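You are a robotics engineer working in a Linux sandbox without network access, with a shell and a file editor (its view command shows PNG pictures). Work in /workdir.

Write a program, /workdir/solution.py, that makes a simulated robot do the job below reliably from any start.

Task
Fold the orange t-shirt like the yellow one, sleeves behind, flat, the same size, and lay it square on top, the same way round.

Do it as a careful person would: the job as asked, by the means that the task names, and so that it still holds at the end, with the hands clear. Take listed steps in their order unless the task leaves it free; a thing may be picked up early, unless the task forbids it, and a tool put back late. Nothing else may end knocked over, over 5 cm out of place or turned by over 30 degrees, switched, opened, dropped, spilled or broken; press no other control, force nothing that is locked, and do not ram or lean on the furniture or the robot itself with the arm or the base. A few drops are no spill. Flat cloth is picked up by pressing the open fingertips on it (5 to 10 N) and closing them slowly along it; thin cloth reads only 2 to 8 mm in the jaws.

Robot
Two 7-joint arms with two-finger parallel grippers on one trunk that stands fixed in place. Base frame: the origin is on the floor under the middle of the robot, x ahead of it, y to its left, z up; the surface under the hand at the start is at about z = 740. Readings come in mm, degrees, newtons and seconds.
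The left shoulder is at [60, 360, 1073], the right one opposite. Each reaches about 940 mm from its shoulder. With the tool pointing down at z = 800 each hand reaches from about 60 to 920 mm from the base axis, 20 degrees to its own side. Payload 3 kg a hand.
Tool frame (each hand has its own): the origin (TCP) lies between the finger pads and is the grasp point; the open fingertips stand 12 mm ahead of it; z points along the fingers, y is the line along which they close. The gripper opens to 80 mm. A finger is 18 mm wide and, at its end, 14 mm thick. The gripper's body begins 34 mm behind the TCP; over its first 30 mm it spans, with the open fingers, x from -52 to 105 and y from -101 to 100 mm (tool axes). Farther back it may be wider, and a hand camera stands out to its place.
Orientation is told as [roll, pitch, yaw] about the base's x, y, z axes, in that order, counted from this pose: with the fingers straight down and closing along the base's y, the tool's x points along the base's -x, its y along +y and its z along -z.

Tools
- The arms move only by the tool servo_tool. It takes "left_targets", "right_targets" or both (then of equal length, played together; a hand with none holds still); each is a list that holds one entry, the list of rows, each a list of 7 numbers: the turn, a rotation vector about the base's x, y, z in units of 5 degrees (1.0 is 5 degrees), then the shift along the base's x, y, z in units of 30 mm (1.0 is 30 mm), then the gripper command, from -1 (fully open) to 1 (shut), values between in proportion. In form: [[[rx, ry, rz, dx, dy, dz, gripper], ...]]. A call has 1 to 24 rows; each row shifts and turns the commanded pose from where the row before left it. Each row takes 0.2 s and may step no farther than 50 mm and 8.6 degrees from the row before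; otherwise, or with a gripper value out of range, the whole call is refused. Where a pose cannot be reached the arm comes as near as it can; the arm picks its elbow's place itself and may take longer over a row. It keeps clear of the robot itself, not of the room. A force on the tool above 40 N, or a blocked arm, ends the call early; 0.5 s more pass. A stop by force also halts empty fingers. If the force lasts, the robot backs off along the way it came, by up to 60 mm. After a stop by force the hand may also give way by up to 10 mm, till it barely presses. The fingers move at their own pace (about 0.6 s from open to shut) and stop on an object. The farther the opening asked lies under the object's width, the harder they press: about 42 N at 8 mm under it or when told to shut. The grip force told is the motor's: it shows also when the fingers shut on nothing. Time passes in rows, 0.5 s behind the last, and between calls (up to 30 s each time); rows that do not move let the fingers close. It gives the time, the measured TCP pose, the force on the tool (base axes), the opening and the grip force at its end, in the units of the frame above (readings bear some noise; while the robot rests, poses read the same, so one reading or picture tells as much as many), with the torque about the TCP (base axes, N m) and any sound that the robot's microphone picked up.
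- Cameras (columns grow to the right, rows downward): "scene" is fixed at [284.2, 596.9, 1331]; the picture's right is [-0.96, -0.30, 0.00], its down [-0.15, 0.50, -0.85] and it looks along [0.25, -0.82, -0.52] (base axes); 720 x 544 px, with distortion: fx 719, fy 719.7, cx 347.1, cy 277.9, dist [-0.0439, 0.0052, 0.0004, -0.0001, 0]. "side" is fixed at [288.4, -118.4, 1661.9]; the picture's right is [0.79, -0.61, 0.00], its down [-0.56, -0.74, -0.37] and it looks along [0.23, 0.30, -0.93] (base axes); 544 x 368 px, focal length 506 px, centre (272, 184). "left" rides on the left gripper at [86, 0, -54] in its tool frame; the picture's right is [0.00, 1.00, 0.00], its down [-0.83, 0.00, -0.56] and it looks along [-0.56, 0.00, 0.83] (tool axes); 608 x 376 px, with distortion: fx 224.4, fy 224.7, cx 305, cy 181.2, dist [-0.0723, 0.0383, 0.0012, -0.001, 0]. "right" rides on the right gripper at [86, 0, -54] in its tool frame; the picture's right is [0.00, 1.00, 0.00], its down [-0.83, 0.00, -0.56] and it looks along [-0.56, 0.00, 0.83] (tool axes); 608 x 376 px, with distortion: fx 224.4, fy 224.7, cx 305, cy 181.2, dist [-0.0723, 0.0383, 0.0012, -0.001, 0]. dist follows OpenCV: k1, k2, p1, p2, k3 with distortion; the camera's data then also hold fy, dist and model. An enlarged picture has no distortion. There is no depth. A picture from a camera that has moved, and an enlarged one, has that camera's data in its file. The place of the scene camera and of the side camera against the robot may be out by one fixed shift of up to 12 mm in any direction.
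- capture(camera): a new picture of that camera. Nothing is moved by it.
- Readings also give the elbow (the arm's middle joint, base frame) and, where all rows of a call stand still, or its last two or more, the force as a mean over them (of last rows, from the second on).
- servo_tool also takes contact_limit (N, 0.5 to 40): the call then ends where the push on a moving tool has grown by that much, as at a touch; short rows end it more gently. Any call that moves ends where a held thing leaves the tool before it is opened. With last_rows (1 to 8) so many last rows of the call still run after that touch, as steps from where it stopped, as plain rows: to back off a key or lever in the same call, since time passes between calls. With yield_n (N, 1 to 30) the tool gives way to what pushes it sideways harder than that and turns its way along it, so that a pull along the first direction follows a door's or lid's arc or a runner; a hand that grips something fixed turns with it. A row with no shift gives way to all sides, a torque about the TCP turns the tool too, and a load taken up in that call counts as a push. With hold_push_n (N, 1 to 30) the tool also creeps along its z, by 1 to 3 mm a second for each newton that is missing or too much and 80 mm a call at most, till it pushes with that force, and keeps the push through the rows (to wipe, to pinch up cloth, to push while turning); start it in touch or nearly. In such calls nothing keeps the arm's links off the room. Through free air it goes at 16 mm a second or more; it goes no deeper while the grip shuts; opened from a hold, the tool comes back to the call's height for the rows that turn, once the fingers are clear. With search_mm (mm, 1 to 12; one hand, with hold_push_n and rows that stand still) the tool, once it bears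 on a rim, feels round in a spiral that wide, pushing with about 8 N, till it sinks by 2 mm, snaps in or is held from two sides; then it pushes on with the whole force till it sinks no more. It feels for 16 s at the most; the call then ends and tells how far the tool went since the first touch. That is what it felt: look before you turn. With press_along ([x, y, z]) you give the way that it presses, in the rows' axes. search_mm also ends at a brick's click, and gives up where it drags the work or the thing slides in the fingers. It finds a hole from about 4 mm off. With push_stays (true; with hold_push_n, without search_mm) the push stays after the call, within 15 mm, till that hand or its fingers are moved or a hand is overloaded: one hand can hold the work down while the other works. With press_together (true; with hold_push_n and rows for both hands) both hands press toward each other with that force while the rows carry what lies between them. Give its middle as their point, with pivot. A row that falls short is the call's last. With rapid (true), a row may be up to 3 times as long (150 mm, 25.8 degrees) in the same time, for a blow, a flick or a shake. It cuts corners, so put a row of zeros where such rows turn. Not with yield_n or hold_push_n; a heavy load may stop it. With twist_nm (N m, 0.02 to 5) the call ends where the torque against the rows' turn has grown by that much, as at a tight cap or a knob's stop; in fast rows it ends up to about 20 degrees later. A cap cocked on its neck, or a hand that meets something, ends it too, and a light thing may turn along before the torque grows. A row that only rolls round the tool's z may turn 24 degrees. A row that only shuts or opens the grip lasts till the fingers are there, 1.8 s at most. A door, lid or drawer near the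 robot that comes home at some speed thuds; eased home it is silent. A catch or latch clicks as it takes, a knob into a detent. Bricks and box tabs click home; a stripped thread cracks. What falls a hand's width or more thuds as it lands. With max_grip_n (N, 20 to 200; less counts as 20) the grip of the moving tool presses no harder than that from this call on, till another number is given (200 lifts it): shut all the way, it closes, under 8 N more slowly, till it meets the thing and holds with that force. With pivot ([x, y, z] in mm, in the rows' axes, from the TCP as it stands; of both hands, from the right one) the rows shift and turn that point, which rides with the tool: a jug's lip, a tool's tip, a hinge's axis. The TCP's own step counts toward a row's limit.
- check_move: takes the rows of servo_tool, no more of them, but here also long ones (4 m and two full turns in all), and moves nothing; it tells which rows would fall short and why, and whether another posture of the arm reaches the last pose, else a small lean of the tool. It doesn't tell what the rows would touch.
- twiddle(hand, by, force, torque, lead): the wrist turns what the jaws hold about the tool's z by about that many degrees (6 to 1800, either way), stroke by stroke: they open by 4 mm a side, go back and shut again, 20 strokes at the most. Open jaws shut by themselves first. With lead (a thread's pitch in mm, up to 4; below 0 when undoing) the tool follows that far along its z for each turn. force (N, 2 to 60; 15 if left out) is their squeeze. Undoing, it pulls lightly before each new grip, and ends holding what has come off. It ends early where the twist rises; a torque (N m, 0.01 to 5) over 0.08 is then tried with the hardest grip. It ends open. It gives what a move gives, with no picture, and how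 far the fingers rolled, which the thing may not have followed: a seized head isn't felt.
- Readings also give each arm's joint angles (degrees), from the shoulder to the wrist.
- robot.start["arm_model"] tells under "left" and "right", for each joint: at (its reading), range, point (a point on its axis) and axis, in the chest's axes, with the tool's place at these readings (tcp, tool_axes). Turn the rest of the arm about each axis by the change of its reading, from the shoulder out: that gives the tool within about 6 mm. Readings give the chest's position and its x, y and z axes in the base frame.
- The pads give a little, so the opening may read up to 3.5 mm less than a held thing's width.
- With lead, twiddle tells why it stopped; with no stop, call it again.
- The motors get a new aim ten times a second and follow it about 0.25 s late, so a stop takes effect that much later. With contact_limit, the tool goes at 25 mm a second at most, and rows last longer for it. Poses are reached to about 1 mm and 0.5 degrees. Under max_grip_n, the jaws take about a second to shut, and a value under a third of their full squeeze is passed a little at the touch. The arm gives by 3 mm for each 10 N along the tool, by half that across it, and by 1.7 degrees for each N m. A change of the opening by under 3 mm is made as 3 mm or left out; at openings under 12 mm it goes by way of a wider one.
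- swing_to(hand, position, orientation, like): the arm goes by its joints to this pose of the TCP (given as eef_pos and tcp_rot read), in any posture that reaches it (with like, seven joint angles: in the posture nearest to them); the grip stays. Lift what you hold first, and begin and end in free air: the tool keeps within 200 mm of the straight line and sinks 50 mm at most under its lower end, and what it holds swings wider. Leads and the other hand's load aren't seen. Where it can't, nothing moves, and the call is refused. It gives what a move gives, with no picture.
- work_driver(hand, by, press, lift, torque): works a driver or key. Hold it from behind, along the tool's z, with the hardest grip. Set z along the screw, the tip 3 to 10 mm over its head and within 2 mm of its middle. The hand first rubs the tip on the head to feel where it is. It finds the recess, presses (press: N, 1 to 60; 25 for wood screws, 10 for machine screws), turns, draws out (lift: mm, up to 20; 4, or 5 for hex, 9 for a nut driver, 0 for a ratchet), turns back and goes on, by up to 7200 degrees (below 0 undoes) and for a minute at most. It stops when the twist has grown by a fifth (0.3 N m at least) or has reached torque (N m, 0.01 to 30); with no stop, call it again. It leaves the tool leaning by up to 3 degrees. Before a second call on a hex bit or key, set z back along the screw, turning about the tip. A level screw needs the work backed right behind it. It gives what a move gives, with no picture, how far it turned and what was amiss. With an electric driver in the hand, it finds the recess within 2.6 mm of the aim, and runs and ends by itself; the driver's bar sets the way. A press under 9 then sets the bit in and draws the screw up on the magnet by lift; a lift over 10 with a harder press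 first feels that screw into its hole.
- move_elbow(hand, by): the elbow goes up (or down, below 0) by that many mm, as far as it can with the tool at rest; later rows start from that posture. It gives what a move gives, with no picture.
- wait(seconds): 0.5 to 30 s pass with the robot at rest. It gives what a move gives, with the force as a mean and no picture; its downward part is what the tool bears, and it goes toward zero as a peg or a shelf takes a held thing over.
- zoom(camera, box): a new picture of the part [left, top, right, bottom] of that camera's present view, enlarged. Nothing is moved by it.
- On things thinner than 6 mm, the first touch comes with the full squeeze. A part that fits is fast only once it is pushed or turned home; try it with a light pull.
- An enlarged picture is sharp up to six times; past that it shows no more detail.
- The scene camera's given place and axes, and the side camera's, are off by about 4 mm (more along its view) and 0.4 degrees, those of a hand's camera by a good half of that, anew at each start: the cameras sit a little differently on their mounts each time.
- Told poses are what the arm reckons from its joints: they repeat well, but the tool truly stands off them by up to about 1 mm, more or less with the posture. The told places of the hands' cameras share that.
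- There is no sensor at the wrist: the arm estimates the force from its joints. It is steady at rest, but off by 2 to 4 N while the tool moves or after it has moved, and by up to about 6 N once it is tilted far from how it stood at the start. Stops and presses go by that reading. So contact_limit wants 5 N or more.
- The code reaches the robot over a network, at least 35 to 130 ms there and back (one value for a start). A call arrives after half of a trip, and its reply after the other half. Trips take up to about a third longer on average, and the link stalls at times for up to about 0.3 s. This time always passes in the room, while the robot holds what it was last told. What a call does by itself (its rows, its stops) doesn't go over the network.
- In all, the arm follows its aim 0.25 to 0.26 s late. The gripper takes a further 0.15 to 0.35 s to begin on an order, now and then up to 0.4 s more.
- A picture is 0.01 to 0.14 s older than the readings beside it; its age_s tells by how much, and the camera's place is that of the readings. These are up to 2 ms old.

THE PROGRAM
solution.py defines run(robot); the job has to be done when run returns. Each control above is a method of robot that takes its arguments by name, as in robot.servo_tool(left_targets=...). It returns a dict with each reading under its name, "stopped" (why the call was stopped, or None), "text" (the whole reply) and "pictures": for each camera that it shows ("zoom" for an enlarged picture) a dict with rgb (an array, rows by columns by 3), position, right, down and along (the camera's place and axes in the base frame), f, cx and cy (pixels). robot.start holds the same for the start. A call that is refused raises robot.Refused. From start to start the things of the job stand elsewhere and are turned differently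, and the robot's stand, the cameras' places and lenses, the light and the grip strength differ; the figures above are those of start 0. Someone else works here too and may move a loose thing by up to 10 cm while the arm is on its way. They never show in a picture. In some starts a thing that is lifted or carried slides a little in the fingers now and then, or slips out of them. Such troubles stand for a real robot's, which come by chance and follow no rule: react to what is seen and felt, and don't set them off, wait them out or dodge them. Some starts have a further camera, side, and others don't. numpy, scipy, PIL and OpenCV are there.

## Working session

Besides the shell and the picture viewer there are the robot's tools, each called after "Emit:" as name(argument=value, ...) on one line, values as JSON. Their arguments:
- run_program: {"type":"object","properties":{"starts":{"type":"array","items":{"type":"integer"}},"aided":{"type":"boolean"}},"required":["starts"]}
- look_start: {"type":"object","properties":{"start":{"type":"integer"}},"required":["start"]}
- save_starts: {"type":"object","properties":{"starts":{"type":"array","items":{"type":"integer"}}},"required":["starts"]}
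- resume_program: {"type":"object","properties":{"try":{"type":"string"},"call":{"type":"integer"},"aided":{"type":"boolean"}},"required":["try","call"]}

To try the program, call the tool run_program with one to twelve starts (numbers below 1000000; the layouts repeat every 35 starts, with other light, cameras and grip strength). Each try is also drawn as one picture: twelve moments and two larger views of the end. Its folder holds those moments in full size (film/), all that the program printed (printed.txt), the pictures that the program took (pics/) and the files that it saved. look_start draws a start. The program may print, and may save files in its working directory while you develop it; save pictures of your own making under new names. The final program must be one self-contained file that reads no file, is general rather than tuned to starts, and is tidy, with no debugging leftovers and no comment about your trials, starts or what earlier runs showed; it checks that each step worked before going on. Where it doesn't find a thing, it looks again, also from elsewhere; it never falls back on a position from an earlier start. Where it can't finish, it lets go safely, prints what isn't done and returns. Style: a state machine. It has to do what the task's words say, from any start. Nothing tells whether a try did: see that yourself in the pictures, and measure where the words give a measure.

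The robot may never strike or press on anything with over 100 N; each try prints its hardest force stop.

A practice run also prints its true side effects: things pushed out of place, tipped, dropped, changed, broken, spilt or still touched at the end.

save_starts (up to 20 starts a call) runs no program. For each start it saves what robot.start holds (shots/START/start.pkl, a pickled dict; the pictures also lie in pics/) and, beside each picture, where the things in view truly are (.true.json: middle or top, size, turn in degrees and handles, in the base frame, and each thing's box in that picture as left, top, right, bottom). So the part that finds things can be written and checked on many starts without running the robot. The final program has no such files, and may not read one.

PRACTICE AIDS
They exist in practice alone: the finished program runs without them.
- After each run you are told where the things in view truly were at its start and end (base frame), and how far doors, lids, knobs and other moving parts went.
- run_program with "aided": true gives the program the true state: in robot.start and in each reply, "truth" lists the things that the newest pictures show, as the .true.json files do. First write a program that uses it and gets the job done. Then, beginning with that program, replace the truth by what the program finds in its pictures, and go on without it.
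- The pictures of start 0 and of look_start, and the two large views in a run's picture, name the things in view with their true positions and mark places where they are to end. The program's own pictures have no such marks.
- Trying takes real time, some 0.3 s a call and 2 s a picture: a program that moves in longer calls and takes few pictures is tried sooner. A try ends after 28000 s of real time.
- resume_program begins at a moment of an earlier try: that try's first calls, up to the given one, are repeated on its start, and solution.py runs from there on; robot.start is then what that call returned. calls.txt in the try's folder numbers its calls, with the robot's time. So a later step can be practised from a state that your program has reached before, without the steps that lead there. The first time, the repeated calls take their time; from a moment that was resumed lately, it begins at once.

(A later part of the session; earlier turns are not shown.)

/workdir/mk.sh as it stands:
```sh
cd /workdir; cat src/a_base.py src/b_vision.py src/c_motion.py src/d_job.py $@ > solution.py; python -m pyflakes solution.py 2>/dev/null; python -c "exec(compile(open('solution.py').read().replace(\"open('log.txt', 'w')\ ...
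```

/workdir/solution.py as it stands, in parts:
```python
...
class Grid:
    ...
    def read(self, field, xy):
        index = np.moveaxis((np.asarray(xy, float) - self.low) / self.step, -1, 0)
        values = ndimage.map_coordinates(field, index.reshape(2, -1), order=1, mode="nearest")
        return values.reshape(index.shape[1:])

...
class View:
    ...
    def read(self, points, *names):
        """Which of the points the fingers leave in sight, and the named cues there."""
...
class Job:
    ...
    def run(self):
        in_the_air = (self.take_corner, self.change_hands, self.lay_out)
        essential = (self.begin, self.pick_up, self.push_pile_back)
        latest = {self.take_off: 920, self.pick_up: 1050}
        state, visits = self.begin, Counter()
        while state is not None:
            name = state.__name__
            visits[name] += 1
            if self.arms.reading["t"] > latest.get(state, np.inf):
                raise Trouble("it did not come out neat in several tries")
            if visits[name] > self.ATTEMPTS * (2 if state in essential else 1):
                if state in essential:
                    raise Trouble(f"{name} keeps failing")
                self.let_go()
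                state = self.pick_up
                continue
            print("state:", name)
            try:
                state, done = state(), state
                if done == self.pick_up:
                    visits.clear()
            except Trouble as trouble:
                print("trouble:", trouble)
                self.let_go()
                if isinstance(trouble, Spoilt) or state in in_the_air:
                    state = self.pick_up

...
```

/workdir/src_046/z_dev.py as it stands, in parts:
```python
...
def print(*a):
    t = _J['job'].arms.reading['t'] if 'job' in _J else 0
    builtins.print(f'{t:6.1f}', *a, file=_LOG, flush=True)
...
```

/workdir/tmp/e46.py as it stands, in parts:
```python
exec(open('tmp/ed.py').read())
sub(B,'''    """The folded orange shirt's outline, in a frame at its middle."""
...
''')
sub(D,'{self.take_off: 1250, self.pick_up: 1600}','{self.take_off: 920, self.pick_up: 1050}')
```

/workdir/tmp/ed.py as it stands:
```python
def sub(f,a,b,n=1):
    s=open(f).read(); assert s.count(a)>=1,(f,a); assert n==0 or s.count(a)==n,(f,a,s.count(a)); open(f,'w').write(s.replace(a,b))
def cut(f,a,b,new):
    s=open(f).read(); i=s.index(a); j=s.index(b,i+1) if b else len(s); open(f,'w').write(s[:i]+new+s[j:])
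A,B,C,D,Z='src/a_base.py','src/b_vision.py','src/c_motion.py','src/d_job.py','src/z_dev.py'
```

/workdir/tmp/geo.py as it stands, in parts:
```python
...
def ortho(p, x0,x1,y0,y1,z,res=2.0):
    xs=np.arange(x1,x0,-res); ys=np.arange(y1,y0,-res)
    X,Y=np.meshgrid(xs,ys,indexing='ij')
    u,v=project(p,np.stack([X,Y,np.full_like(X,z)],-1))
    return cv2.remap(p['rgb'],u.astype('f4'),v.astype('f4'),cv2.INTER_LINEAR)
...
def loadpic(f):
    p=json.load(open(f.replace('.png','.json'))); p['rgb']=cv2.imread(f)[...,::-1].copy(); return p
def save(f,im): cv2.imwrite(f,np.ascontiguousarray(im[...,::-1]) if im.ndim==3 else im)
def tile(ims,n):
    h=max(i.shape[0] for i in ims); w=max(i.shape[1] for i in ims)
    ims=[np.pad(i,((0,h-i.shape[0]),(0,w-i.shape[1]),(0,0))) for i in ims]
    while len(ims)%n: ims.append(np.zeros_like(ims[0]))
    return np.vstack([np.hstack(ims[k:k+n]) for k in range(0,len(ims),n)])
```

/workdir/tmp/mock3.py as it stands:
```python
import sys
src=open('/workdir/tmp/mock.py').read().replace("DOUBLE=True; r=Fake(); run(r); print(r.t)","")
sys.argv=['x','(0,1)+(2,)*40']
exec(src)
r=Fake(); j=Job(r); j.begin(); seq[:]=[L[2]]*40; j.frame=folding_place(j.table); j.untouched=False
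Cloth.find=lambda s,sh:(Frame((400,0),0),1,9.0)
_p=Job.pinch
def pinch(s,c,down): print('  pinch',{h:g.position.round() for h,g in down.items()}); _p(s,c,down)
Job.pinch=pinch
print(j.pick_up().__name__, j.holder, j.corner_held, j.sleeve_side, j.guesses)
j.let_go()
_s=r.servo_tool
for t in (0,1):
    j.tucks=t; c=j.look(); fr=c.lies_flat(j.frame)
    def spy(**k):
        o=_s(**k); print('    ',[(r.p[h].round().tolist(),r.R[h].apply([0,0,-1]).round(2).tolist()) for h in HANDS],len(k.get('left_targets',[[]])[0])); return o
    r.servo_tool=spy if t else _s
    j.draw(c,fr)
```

View /workdir/tmp/a.png

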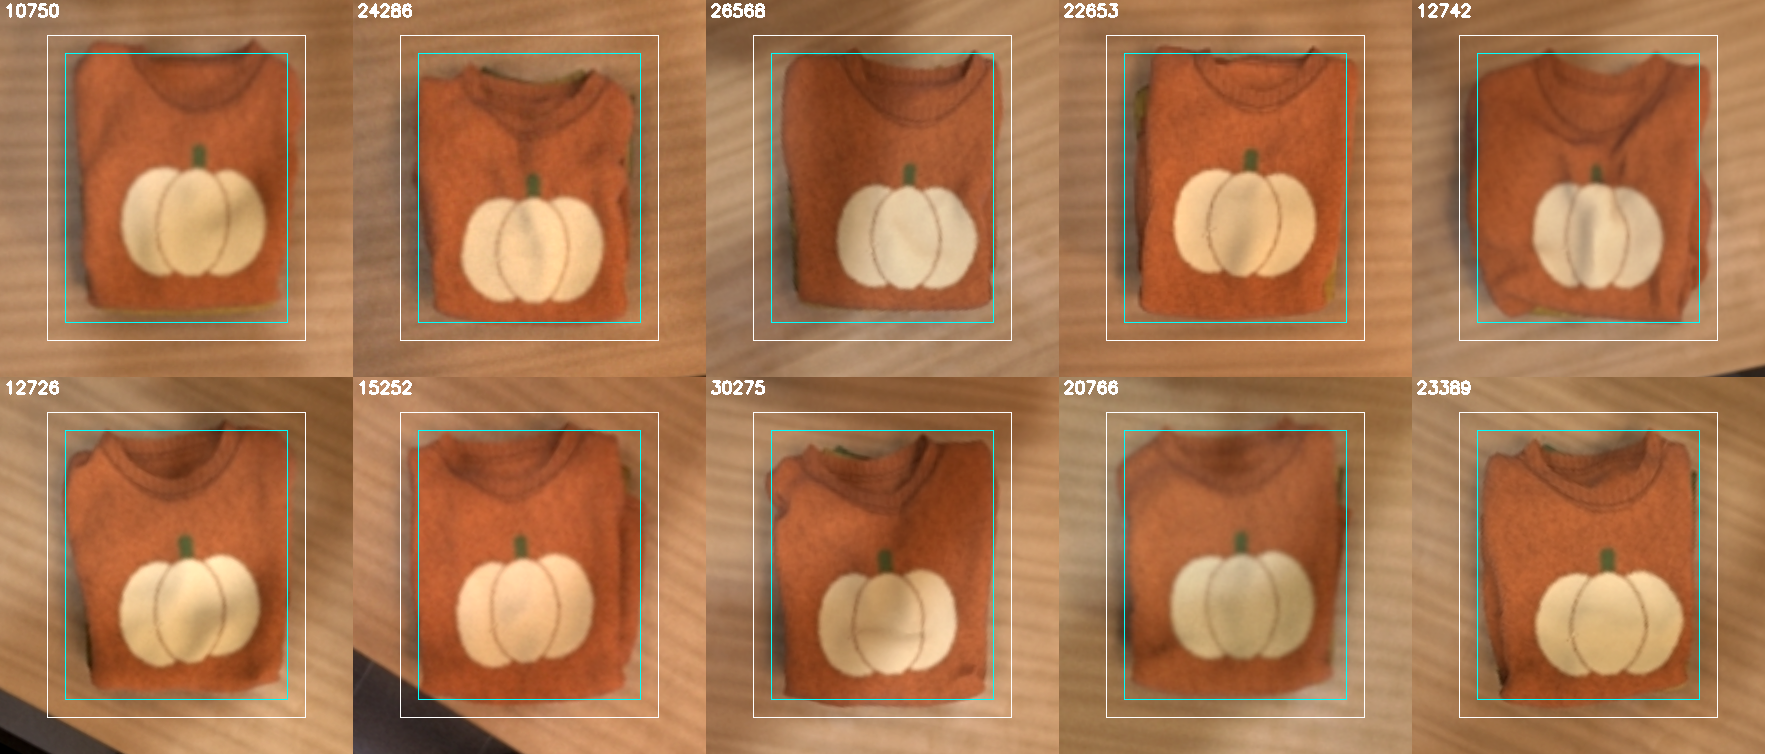

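View /workdir/runs/046_start12742/film.png

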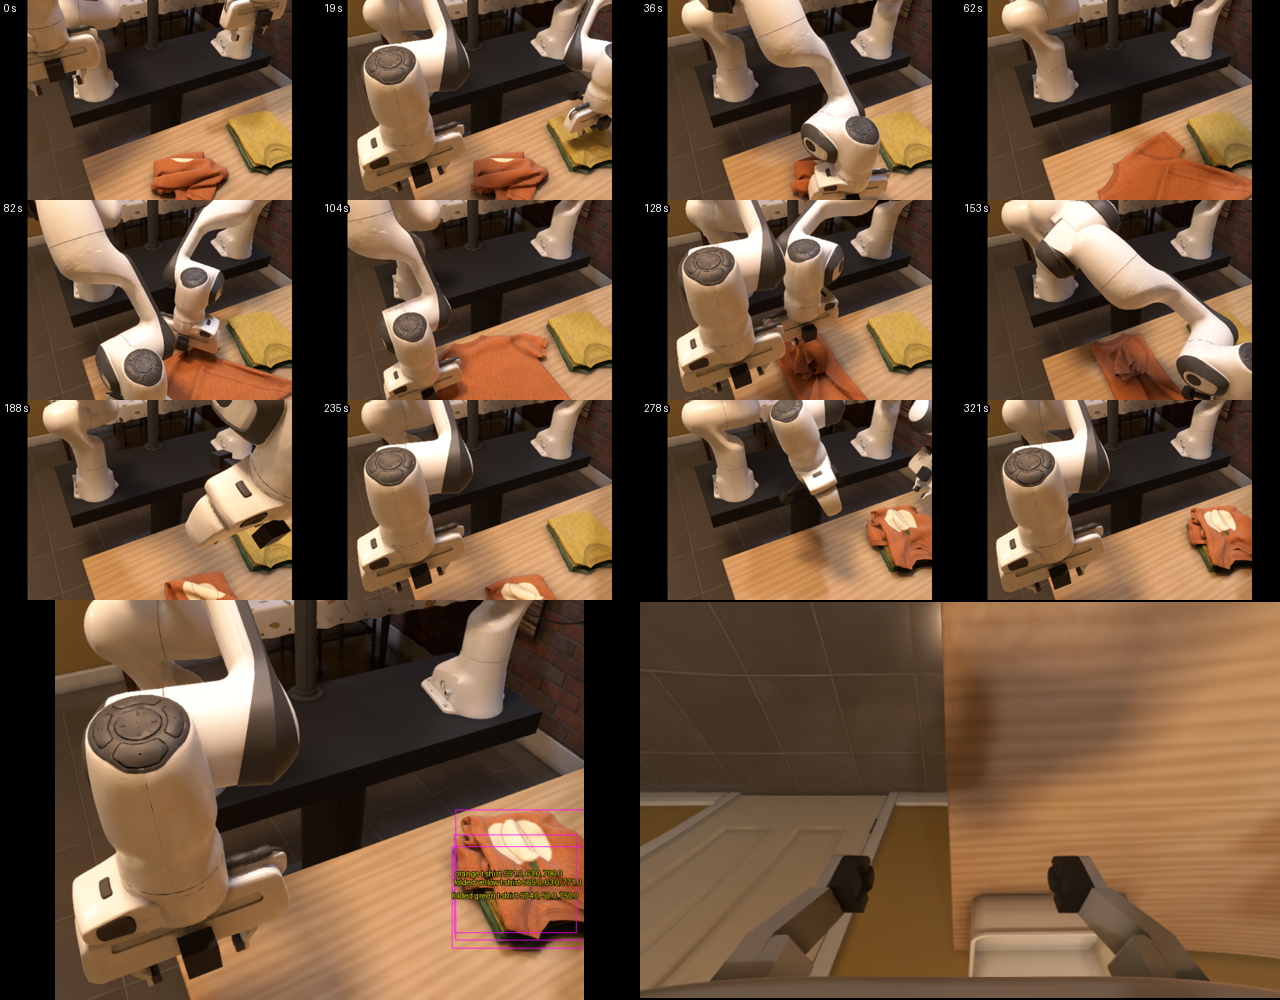

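```bash
cd /workdir && sed -n '100,181p' runs/046_start12742/calls.txt | cut -c1-60 | paste -sd'|' | cut -c1-2600; ls runs/046_start12742/pics/*.png | xargs -n1 basename | tail -28 | paste -sd' '; ls runs/046_start12742/film; sed -n '95,150p' runs/046_start26568/calls.txt | cut -c1-60 | paste -sd'|'; ls runs/046_start26568/pics/*.png | xargs -n1 basename | paste -sd' '; grep -n -A32 'def pinch_up' src/c_motion.py; grep -n -A6 'def holds' src/c_motion.py
```

```text
100 183.4 s servo_tool|101 187.5 s servo_tool|102 187.6 s capture|103 190.9 s servo_tool|104 191.0 s capture|105 194.7 s servo_tool|106 195.8 s servo_tool|107 195.9 s capture|108 195.9 s capture|109 197.5 s servo_tool|110 198.2 s servo_tool|111 199.0 s servo_tool|112 199.7 s servo_tool|113 200.5 s servo_tool|114 202.5 s servo_tool|115 206.5 s servo_tool|116 210.7 s servo_tool|117 210.7 s capture|118 214.1 s servo_tool|119 214.1 s capture|120 217.8 s servo_tool|121 219.0 s servo_tool|122 219.0 s capture|123 219.1 s capture|124 220.7 s servo_tool|125 221.4 s servo_tool|126 222.2 s servo_tool|127 222.9 s servo_tool|128 224.2 s servo_tool|129 227.4 s servo_tool|130 231.6 s servo_tool|131 231.6 s capture|132 234.9 s servo_tool|133 235.0 s capture|134 238.8 s servo_tool|135 240.0 s servo_tool|136 240.0 s capture|137 240.1 s capture|138 241.7 s servo_tool|139 242.4 s servo_tool|140 243.2 s servo_tool|141 243.9 s servo_tool|142 245.9 s servo_tool|143 248.8 s servo_tool|144 252.9 s servo_tool|145 252.9 s capture|146 256.3 s servo_tool|147 256.3 s capture|148 260.1 s servo_tool|149 261.2 s servo_tool|150 261.2 s capture|151 261.3 s capture|152 262.9 s servo_tool|153 263.6 s servo_tool|154 264.4 s servo_tool|155 265.1 s servo_tool|156 266.4 s servo_tool|157 268.8 s servo_tool|158 271.5 s servo_tool|159 274.9 s servo_tool|160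 276.0 s servo_tool|161 277.6 s servo_tool|162 281.1 s servo_tool|163 285.8 s servo_tool|164 286.8 s servo_tool|165 288.5 s servo_tool|166 288.5 s capture|167 291.9 s servo_tool|168 294.4 s servo_tool|169 295.8 s servo_tool|170 299.0 s servo_tool|171 299.1 s capture|172 302.1 s servo_tool|173 304.6 s servo_tool|174 306.0 s servo_tool|175 309.7 s servo_tool|176 309.7 s capture|177 313.0 s servo_tool|178 315.9 s servo_tool|179 317.4 s servo_tool|180 320.7 s servo_tool|181 320.8 s capture
085_left.png 092_right.png 096_right.png 103_right.png 106_right.png 112_right.png 116_left.png 117_right.png 127_right.png 129_left.png 132_left.png 133_right.png 144_right.png 146_left.png 149_left.png 150_right.png 159_right.png 162_left.png 165_left.png 166_right.png 175_right.png 177_left.png 180_left.png 181_right.png 198_left.png 204_left.png 209_left.png 215_left.png
00_0s.png
01_19s.png
02_36s.png
03_62s.png
04_82s.png
05_104s.png
06_128s.png
07_153s.png
08_188s.png
09_235s.png
10_278s.png
11_321s.png
95 168.5 s capture|96 170.1 s servo_tool|97 170.9 s servo_tool|98 171.8 s servo_tool|99 173.4 s servo_tool|100 179.0 s servo_tool|101 183.0 s servo_tool|102 186.1 s swing_to|103 186.2 s capture|104 189.7 s servo_tool|105 189.8 s capture|106 193.7 s servo_tool|107 195.7 s servo_tool|108 195.8 s capture|109 195.9 s capture|110 197.6 s servo_tool|111 198.4 s servo_tool|112 199.3 s servo_tool|113 200.1 s servo_tool|114 201.7 s servo_tool|115 205.1 s servo_tool|116 208.9 s servo_tool|117 209.0 s capture|118 212.4 s servo_tool|119 212.6 s capture|120 216.4 s servo_tool|121 218.4 s servo_tool|122 218.5 s capture|123 218.7 s capture|124 220.5 s servo_tool|125 221.3 s servo_tool|126 222.2 s servo_tool|127 223.1 s servo_tool|128 225.1 s servo_tool|129 227.4 s servo_tool|130 230.3 s servo_tool|131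 233.7 s servo_tool|132 234.9 s servo_tool|133 237.3 s servo_tool|134 240.3 s servo_tool|135 245.2 s servo_tool|136 246.2 s servo_tool|137 248.0 s servo_tool|138 248.1 s capture|139 249.8 s servo_tool|140 251.1 s servo_tool|141 251.2 s capture|142 252.8 s servo_tool|143 253.7 s servo_tool|144 254.5 s servo_tool|145 257.5 s servo_tool|146 259.6 s servo_tool|147 263.8 s servo_tool|148 264.6 s servo_tool|149 264.7 s capture|150 266.8 s servo_tool
000_left.png 000_right.png 000_scene.png 000_side.png 006_left.png 007_right.png 009_left.png 010_right.png 012_left.png 020_left.png 023_right.png 026_right.png 034_left.png 036_left.png 039_left.png 047_left.png 048_right.png 050_left.png 051_right.png 053_right.png 057_left.png 058_right.png 069_right.png 073_right.png 080_right.png 083_left.png 091_right.png 095_right.png 102_right.png 105_right.png 112_right.png 116_left.png 117_right.png 126_right.png 129_left.png 132_left.png 133_right.png 142_right.png 145_left.png 148_left.png 149_right.png 166_left.png 170_left.png 179_right.png 181_right.png 183_right.png 190_left.png 192_left.png 194_left.png 201_left.png 202_right.png 204_left.png 205_right.png 209_right.png 212_right.png 219_left.png 221_left.png 223_left.png 230_left.png 231_right.png 233_left.png 234_right.png 236_left.png 239_left.png 240_right.png 248_right.png 251_right.png 257_right.png 260_left.png 267_right.png 270_right.png 276_right.png 280_right.png 286_right.png 289_left.png 290_right.png 297_right.png 299_left.png 302_left.png 303_right.png 319_left.png
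239:    def pinch_up(self, hands):
240-        """Presses and shuts the fingers; if they judder on the table, it goes on from there."""
241-        for _ in range(5):
242-            with suppress(Bump):
243-                self.press(hands, 8.5)
244-                return self.move(grip(hands, SHUT))
245-            for hand in hands:
246-                if self.reading[hand + "_width"] > 12:
247-                    self.aim[hand] = self.aim[hand]._replace(opening=self.reading[hand + "_width"])
248-        raise Trouble("the fingers do not slide shut")
249-
250-
251-def grip(hands, opening):
252-    return Leg({hand: Goal(opening=opening) for hand in hands})
253-
254-
255-def pause(hands, seconds):
256-    return Leg({hand: Goal() for hand in hands}, rows=round(seconds / 0.2))
257-
258-
259-def parked(hand):
260-    return Goal((600, 480 * SIDE[hand], 950), rot(), OPEN)
261-
262-
263-def abreast(frame, half, d, z, tilt=0.0, opening=None, step=48.0, lead=0.0):
264-    """Both hands side by side across the frame, closing along it, with the cameras outward.
265-
266-    tilt leans the wrists apart; lead points the fingers toward the frame's near end.
267-    """
268-    return Leg({hand: Goal(frame.at(side * half, d, z),
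269-                           rot(-side * lead, -tilt, frame.heading - 90 * side), opening)
270-                for hand, side in SIDE.items()}, step)
271-
125:    def holds(self, hand):
126-        return self.aim[hand].opening == SHUT and self.reading[hand + "_width"] > 0.7
127-
128-    def settle(self, hand):
129-        """Takes the measured pose as the commanded one."""
130-        self.wanted[hand] = rot(*self.reading[hand + "_tcp_rot"])
131-        self.aim[hand] = Goal(self.position(hand), self.wanted[hand], self.aim[hand].opening)
```

```bash
cd /workdir && python - <<'E'
import sys; sys.path.insert(0,'tmp')
from geo import *
ims=[]
R='runs/046_start12742/'
for n in ('127_right','144_right','159_right','175_right'):
    p=loadpic(R+f'pics/{n}.png'); pos,al=np.array(p['position']),np.array(p['along']); g=pos+al*(754-pos[2])/al[2]
    im=ortho(p,g[0]-200,g[0]+140,g[1]-170,g[1]+170,754,0.9).copy(); cv2.putText(im,n,(4,16),0,0.55,(255,255,255),2); ims.append(im)
for n in ('198_left','215_left'):
    p=loadpic(R+f'pics/{n}.png'); im=ortho(p,565-170,565+170,63-170,63+170,794,0.9).copy(); cv2.putText(im,n,(4,16),0,0.55,(255,255,255),2); ims.append(im)
f=cv2.imread(R+'film/11_321s.png')[...,::-1]; h,w=f.shape[:2]; print(f.shape)
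ims.append(cv2.resize(f[int(h*.45):int(h*.95),int(w*.68):],(378,378),interpolation=cv2.INTER_CUBIC))
f=cv2.imread(R+'film/00_0s.png')[...,::-1]
ims.append(cv2.resize(f[int(h*.45):int(h*.95),int(w*.68):],(378,378),interpolation=cv2.INTER_CUBIC))
save('tmp/a.png',tile(ims,4))
E
```

```text
(400, 640, 3)
```

View /workdir/tmp/a.png

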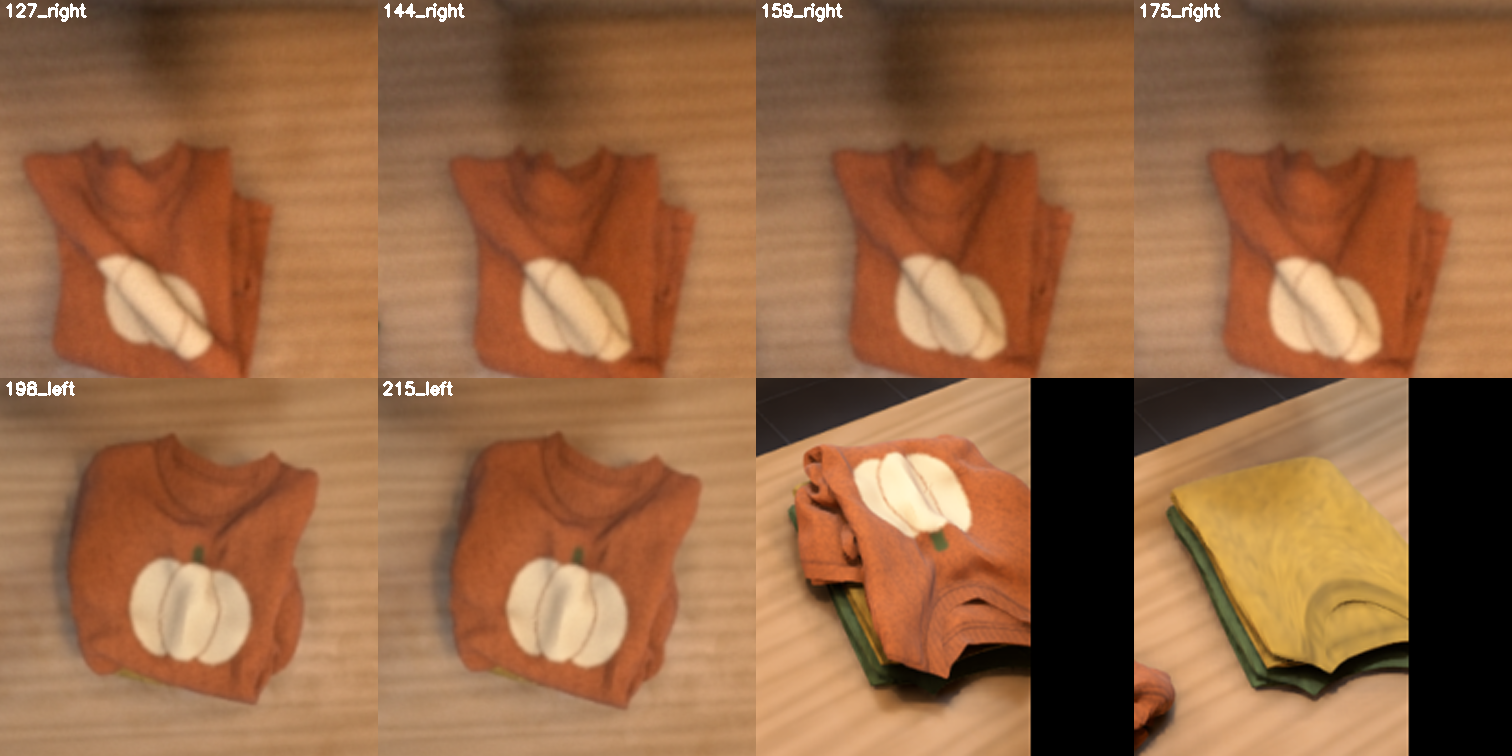

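```bash
cd /workdir && python - <<'E'
import sys; sys.path.insert(0,'tmp')
from geo import *
ims=[]
for st in (10750,24286,26568,22653,12726,15252,30275,20766,23389):
    f=cv2.imread(sorted(glob.glob(f'runs/046_start{st}/film/*.png'))[-1])[...,::-1]
    r,g,b=np.log(f.astype('f4')+4).transpose(2,0,1)
    m=cv2.morphologyEx(np.uint8((r-g>0.5)&(r-b>0.85)&(r>4.6)),cv2.MORPH_OPEN,np.ones((5,5),'u1'))
    n,l,s,c=cv2.connectedComponentsWithStats(m)
    x,y=(c[1+np.argmax(s[1:,4])].astype(int) if n>1 else (320,200))
    P=np.pad(f,((100,100),(100,100),(0,0)))
    im=cv2.resize(P[y+20:y+180,x:x+200],(500,400),interpolation=cv2.INTER_CUBIC)
    cv2.putText(im,str(st),(4,16),0,0.55,(255,255,255),2); ims.append(im)
save('tmp/a.png',tile(ims,3))
E
python - <<'E'
import sys; sys.path.insert(0,'/workdir/tmp')
import os; os.chdir('/workdir')
from geo import *
ims=[]
R='runs/046_start26568/'
for n in ('126_right','142_right','166_left'):
    p=loadpic(R+f'pics/{n}.png'); pos,al=np.array(p['position']),np.array(p['along']); g=pos+al*(754-pos[2])/al[2]
    im=ortho(p,g[0]-260,g[0]+140,g[1]-200,g[1]+200,754,1.0).copy(); cv2.putText(im,n,(4,16),0,0.55,(255,255,255),2); ims.append(im)
save('tmp/b.png',tile(ims,3))
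E
```

```text
(no output)
```

View /workdir/tmp/a.png

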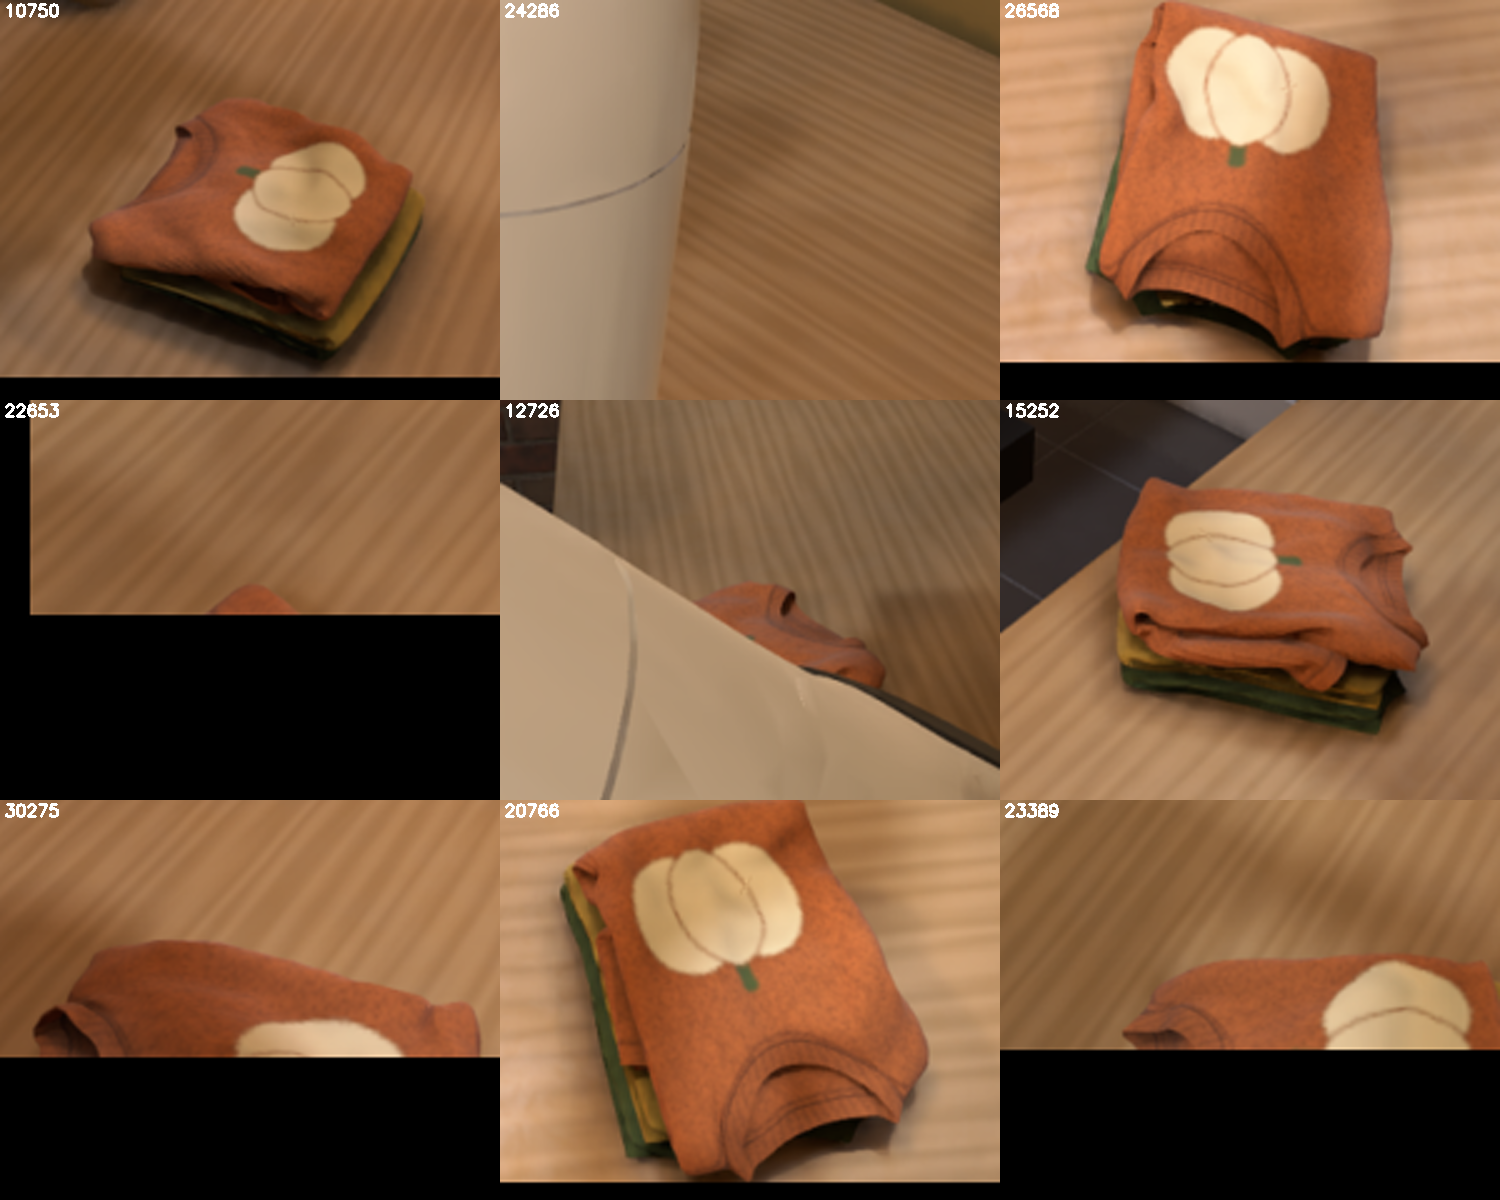

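View /workdir/tmp/b.png

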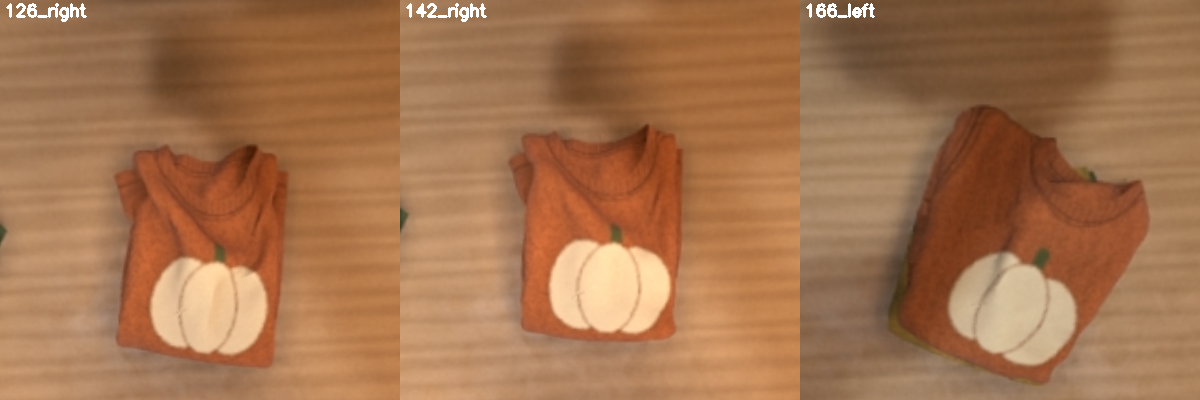

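```bash
cd /workdir && python - <<'E'
exec(open('tmp/ed.py').read())
sub(D,'{self.take_off: 920, self.pick_up: 1050}','{self.take_off: 1250, self.pick_up: 1600}')
E
sh mk.sh && diff tmp/solution_046.py solution.py; grep -n -i -E 'open\(|truth|pickle|imwrite|\.save|trial|debug|start [0-9]|run [0-9]' solution.py; grep -n 'print(' solution.py; grep -n '#' solution.py; (timeout 60 python tmp/mock3.py >/dev/null 2>&1; echo mock rc $?)
```

```text
849c849
<         latest = {self.take_off: 920, self.pick_up: 1050}
---
>         latest = {self.take_off: 1250, self.pick_up: 1600}
241:        self.face_up = self.shows_print(self.mask)
247:    def shows_print(self, within):
401:        self.face_up = cloth.shows_print(outline)
862:            print("state:", name)
868:                print("trouble:", trouble)
1008:            print("trouble:", trouble)
1013:            print("trouble:", trouble)
1424:        print("edges beyond the pile's:", beyond.round())
1487:        print("The orange t-shirt lies folded on the pile.")
1490:        print("Not done: the orange t-shirt does not lie neatly folded on the pile;", trouble)
26:# The flat shirt as (u, d): u across from its middle, d from the collar tips to the hem.
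52:# ---------------------------------------------------------------- geometry
183:# ---------------------------------------------------------------- vision
336:        # Narrow patches that are not wood are the arms' shadows.
476:# ---------------------------------------------------------------- motion
483:# Lowest points of the gripper's body and camera from the TCP, with the fingers straight down.
489:# Lean that keeps the wrists apart while both hands hold the strip or the packet.
746:# ---------------------------------------------------------------- choice of places
816:# ---------------------------------------------------------------- the job
879:    # ------------------------------------------------------------ looking
941:    # ------------------------------------------------------------ handling
968:        # Near the trunk the hands come in low from in front, or the shoulders wind up.
1036:        # From the second time on, the fingers hold the collar forward so that it does not tuck under.
1128:        # Rucks and folded tips come out as the packet hangs, so its own length counts only in part.
1176:    # ------------------------------------------------------------ states
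1282:        # A sleeve that was caught in the air is twisted, and would spoil the hold on its shoulder.
1358:        # Drawing the strip toward the robot keeps the hem in reach and the hands off the pile.
1366:        # Leaning farther on the way keeps the wrists from bending backward.
mock rc 0
```

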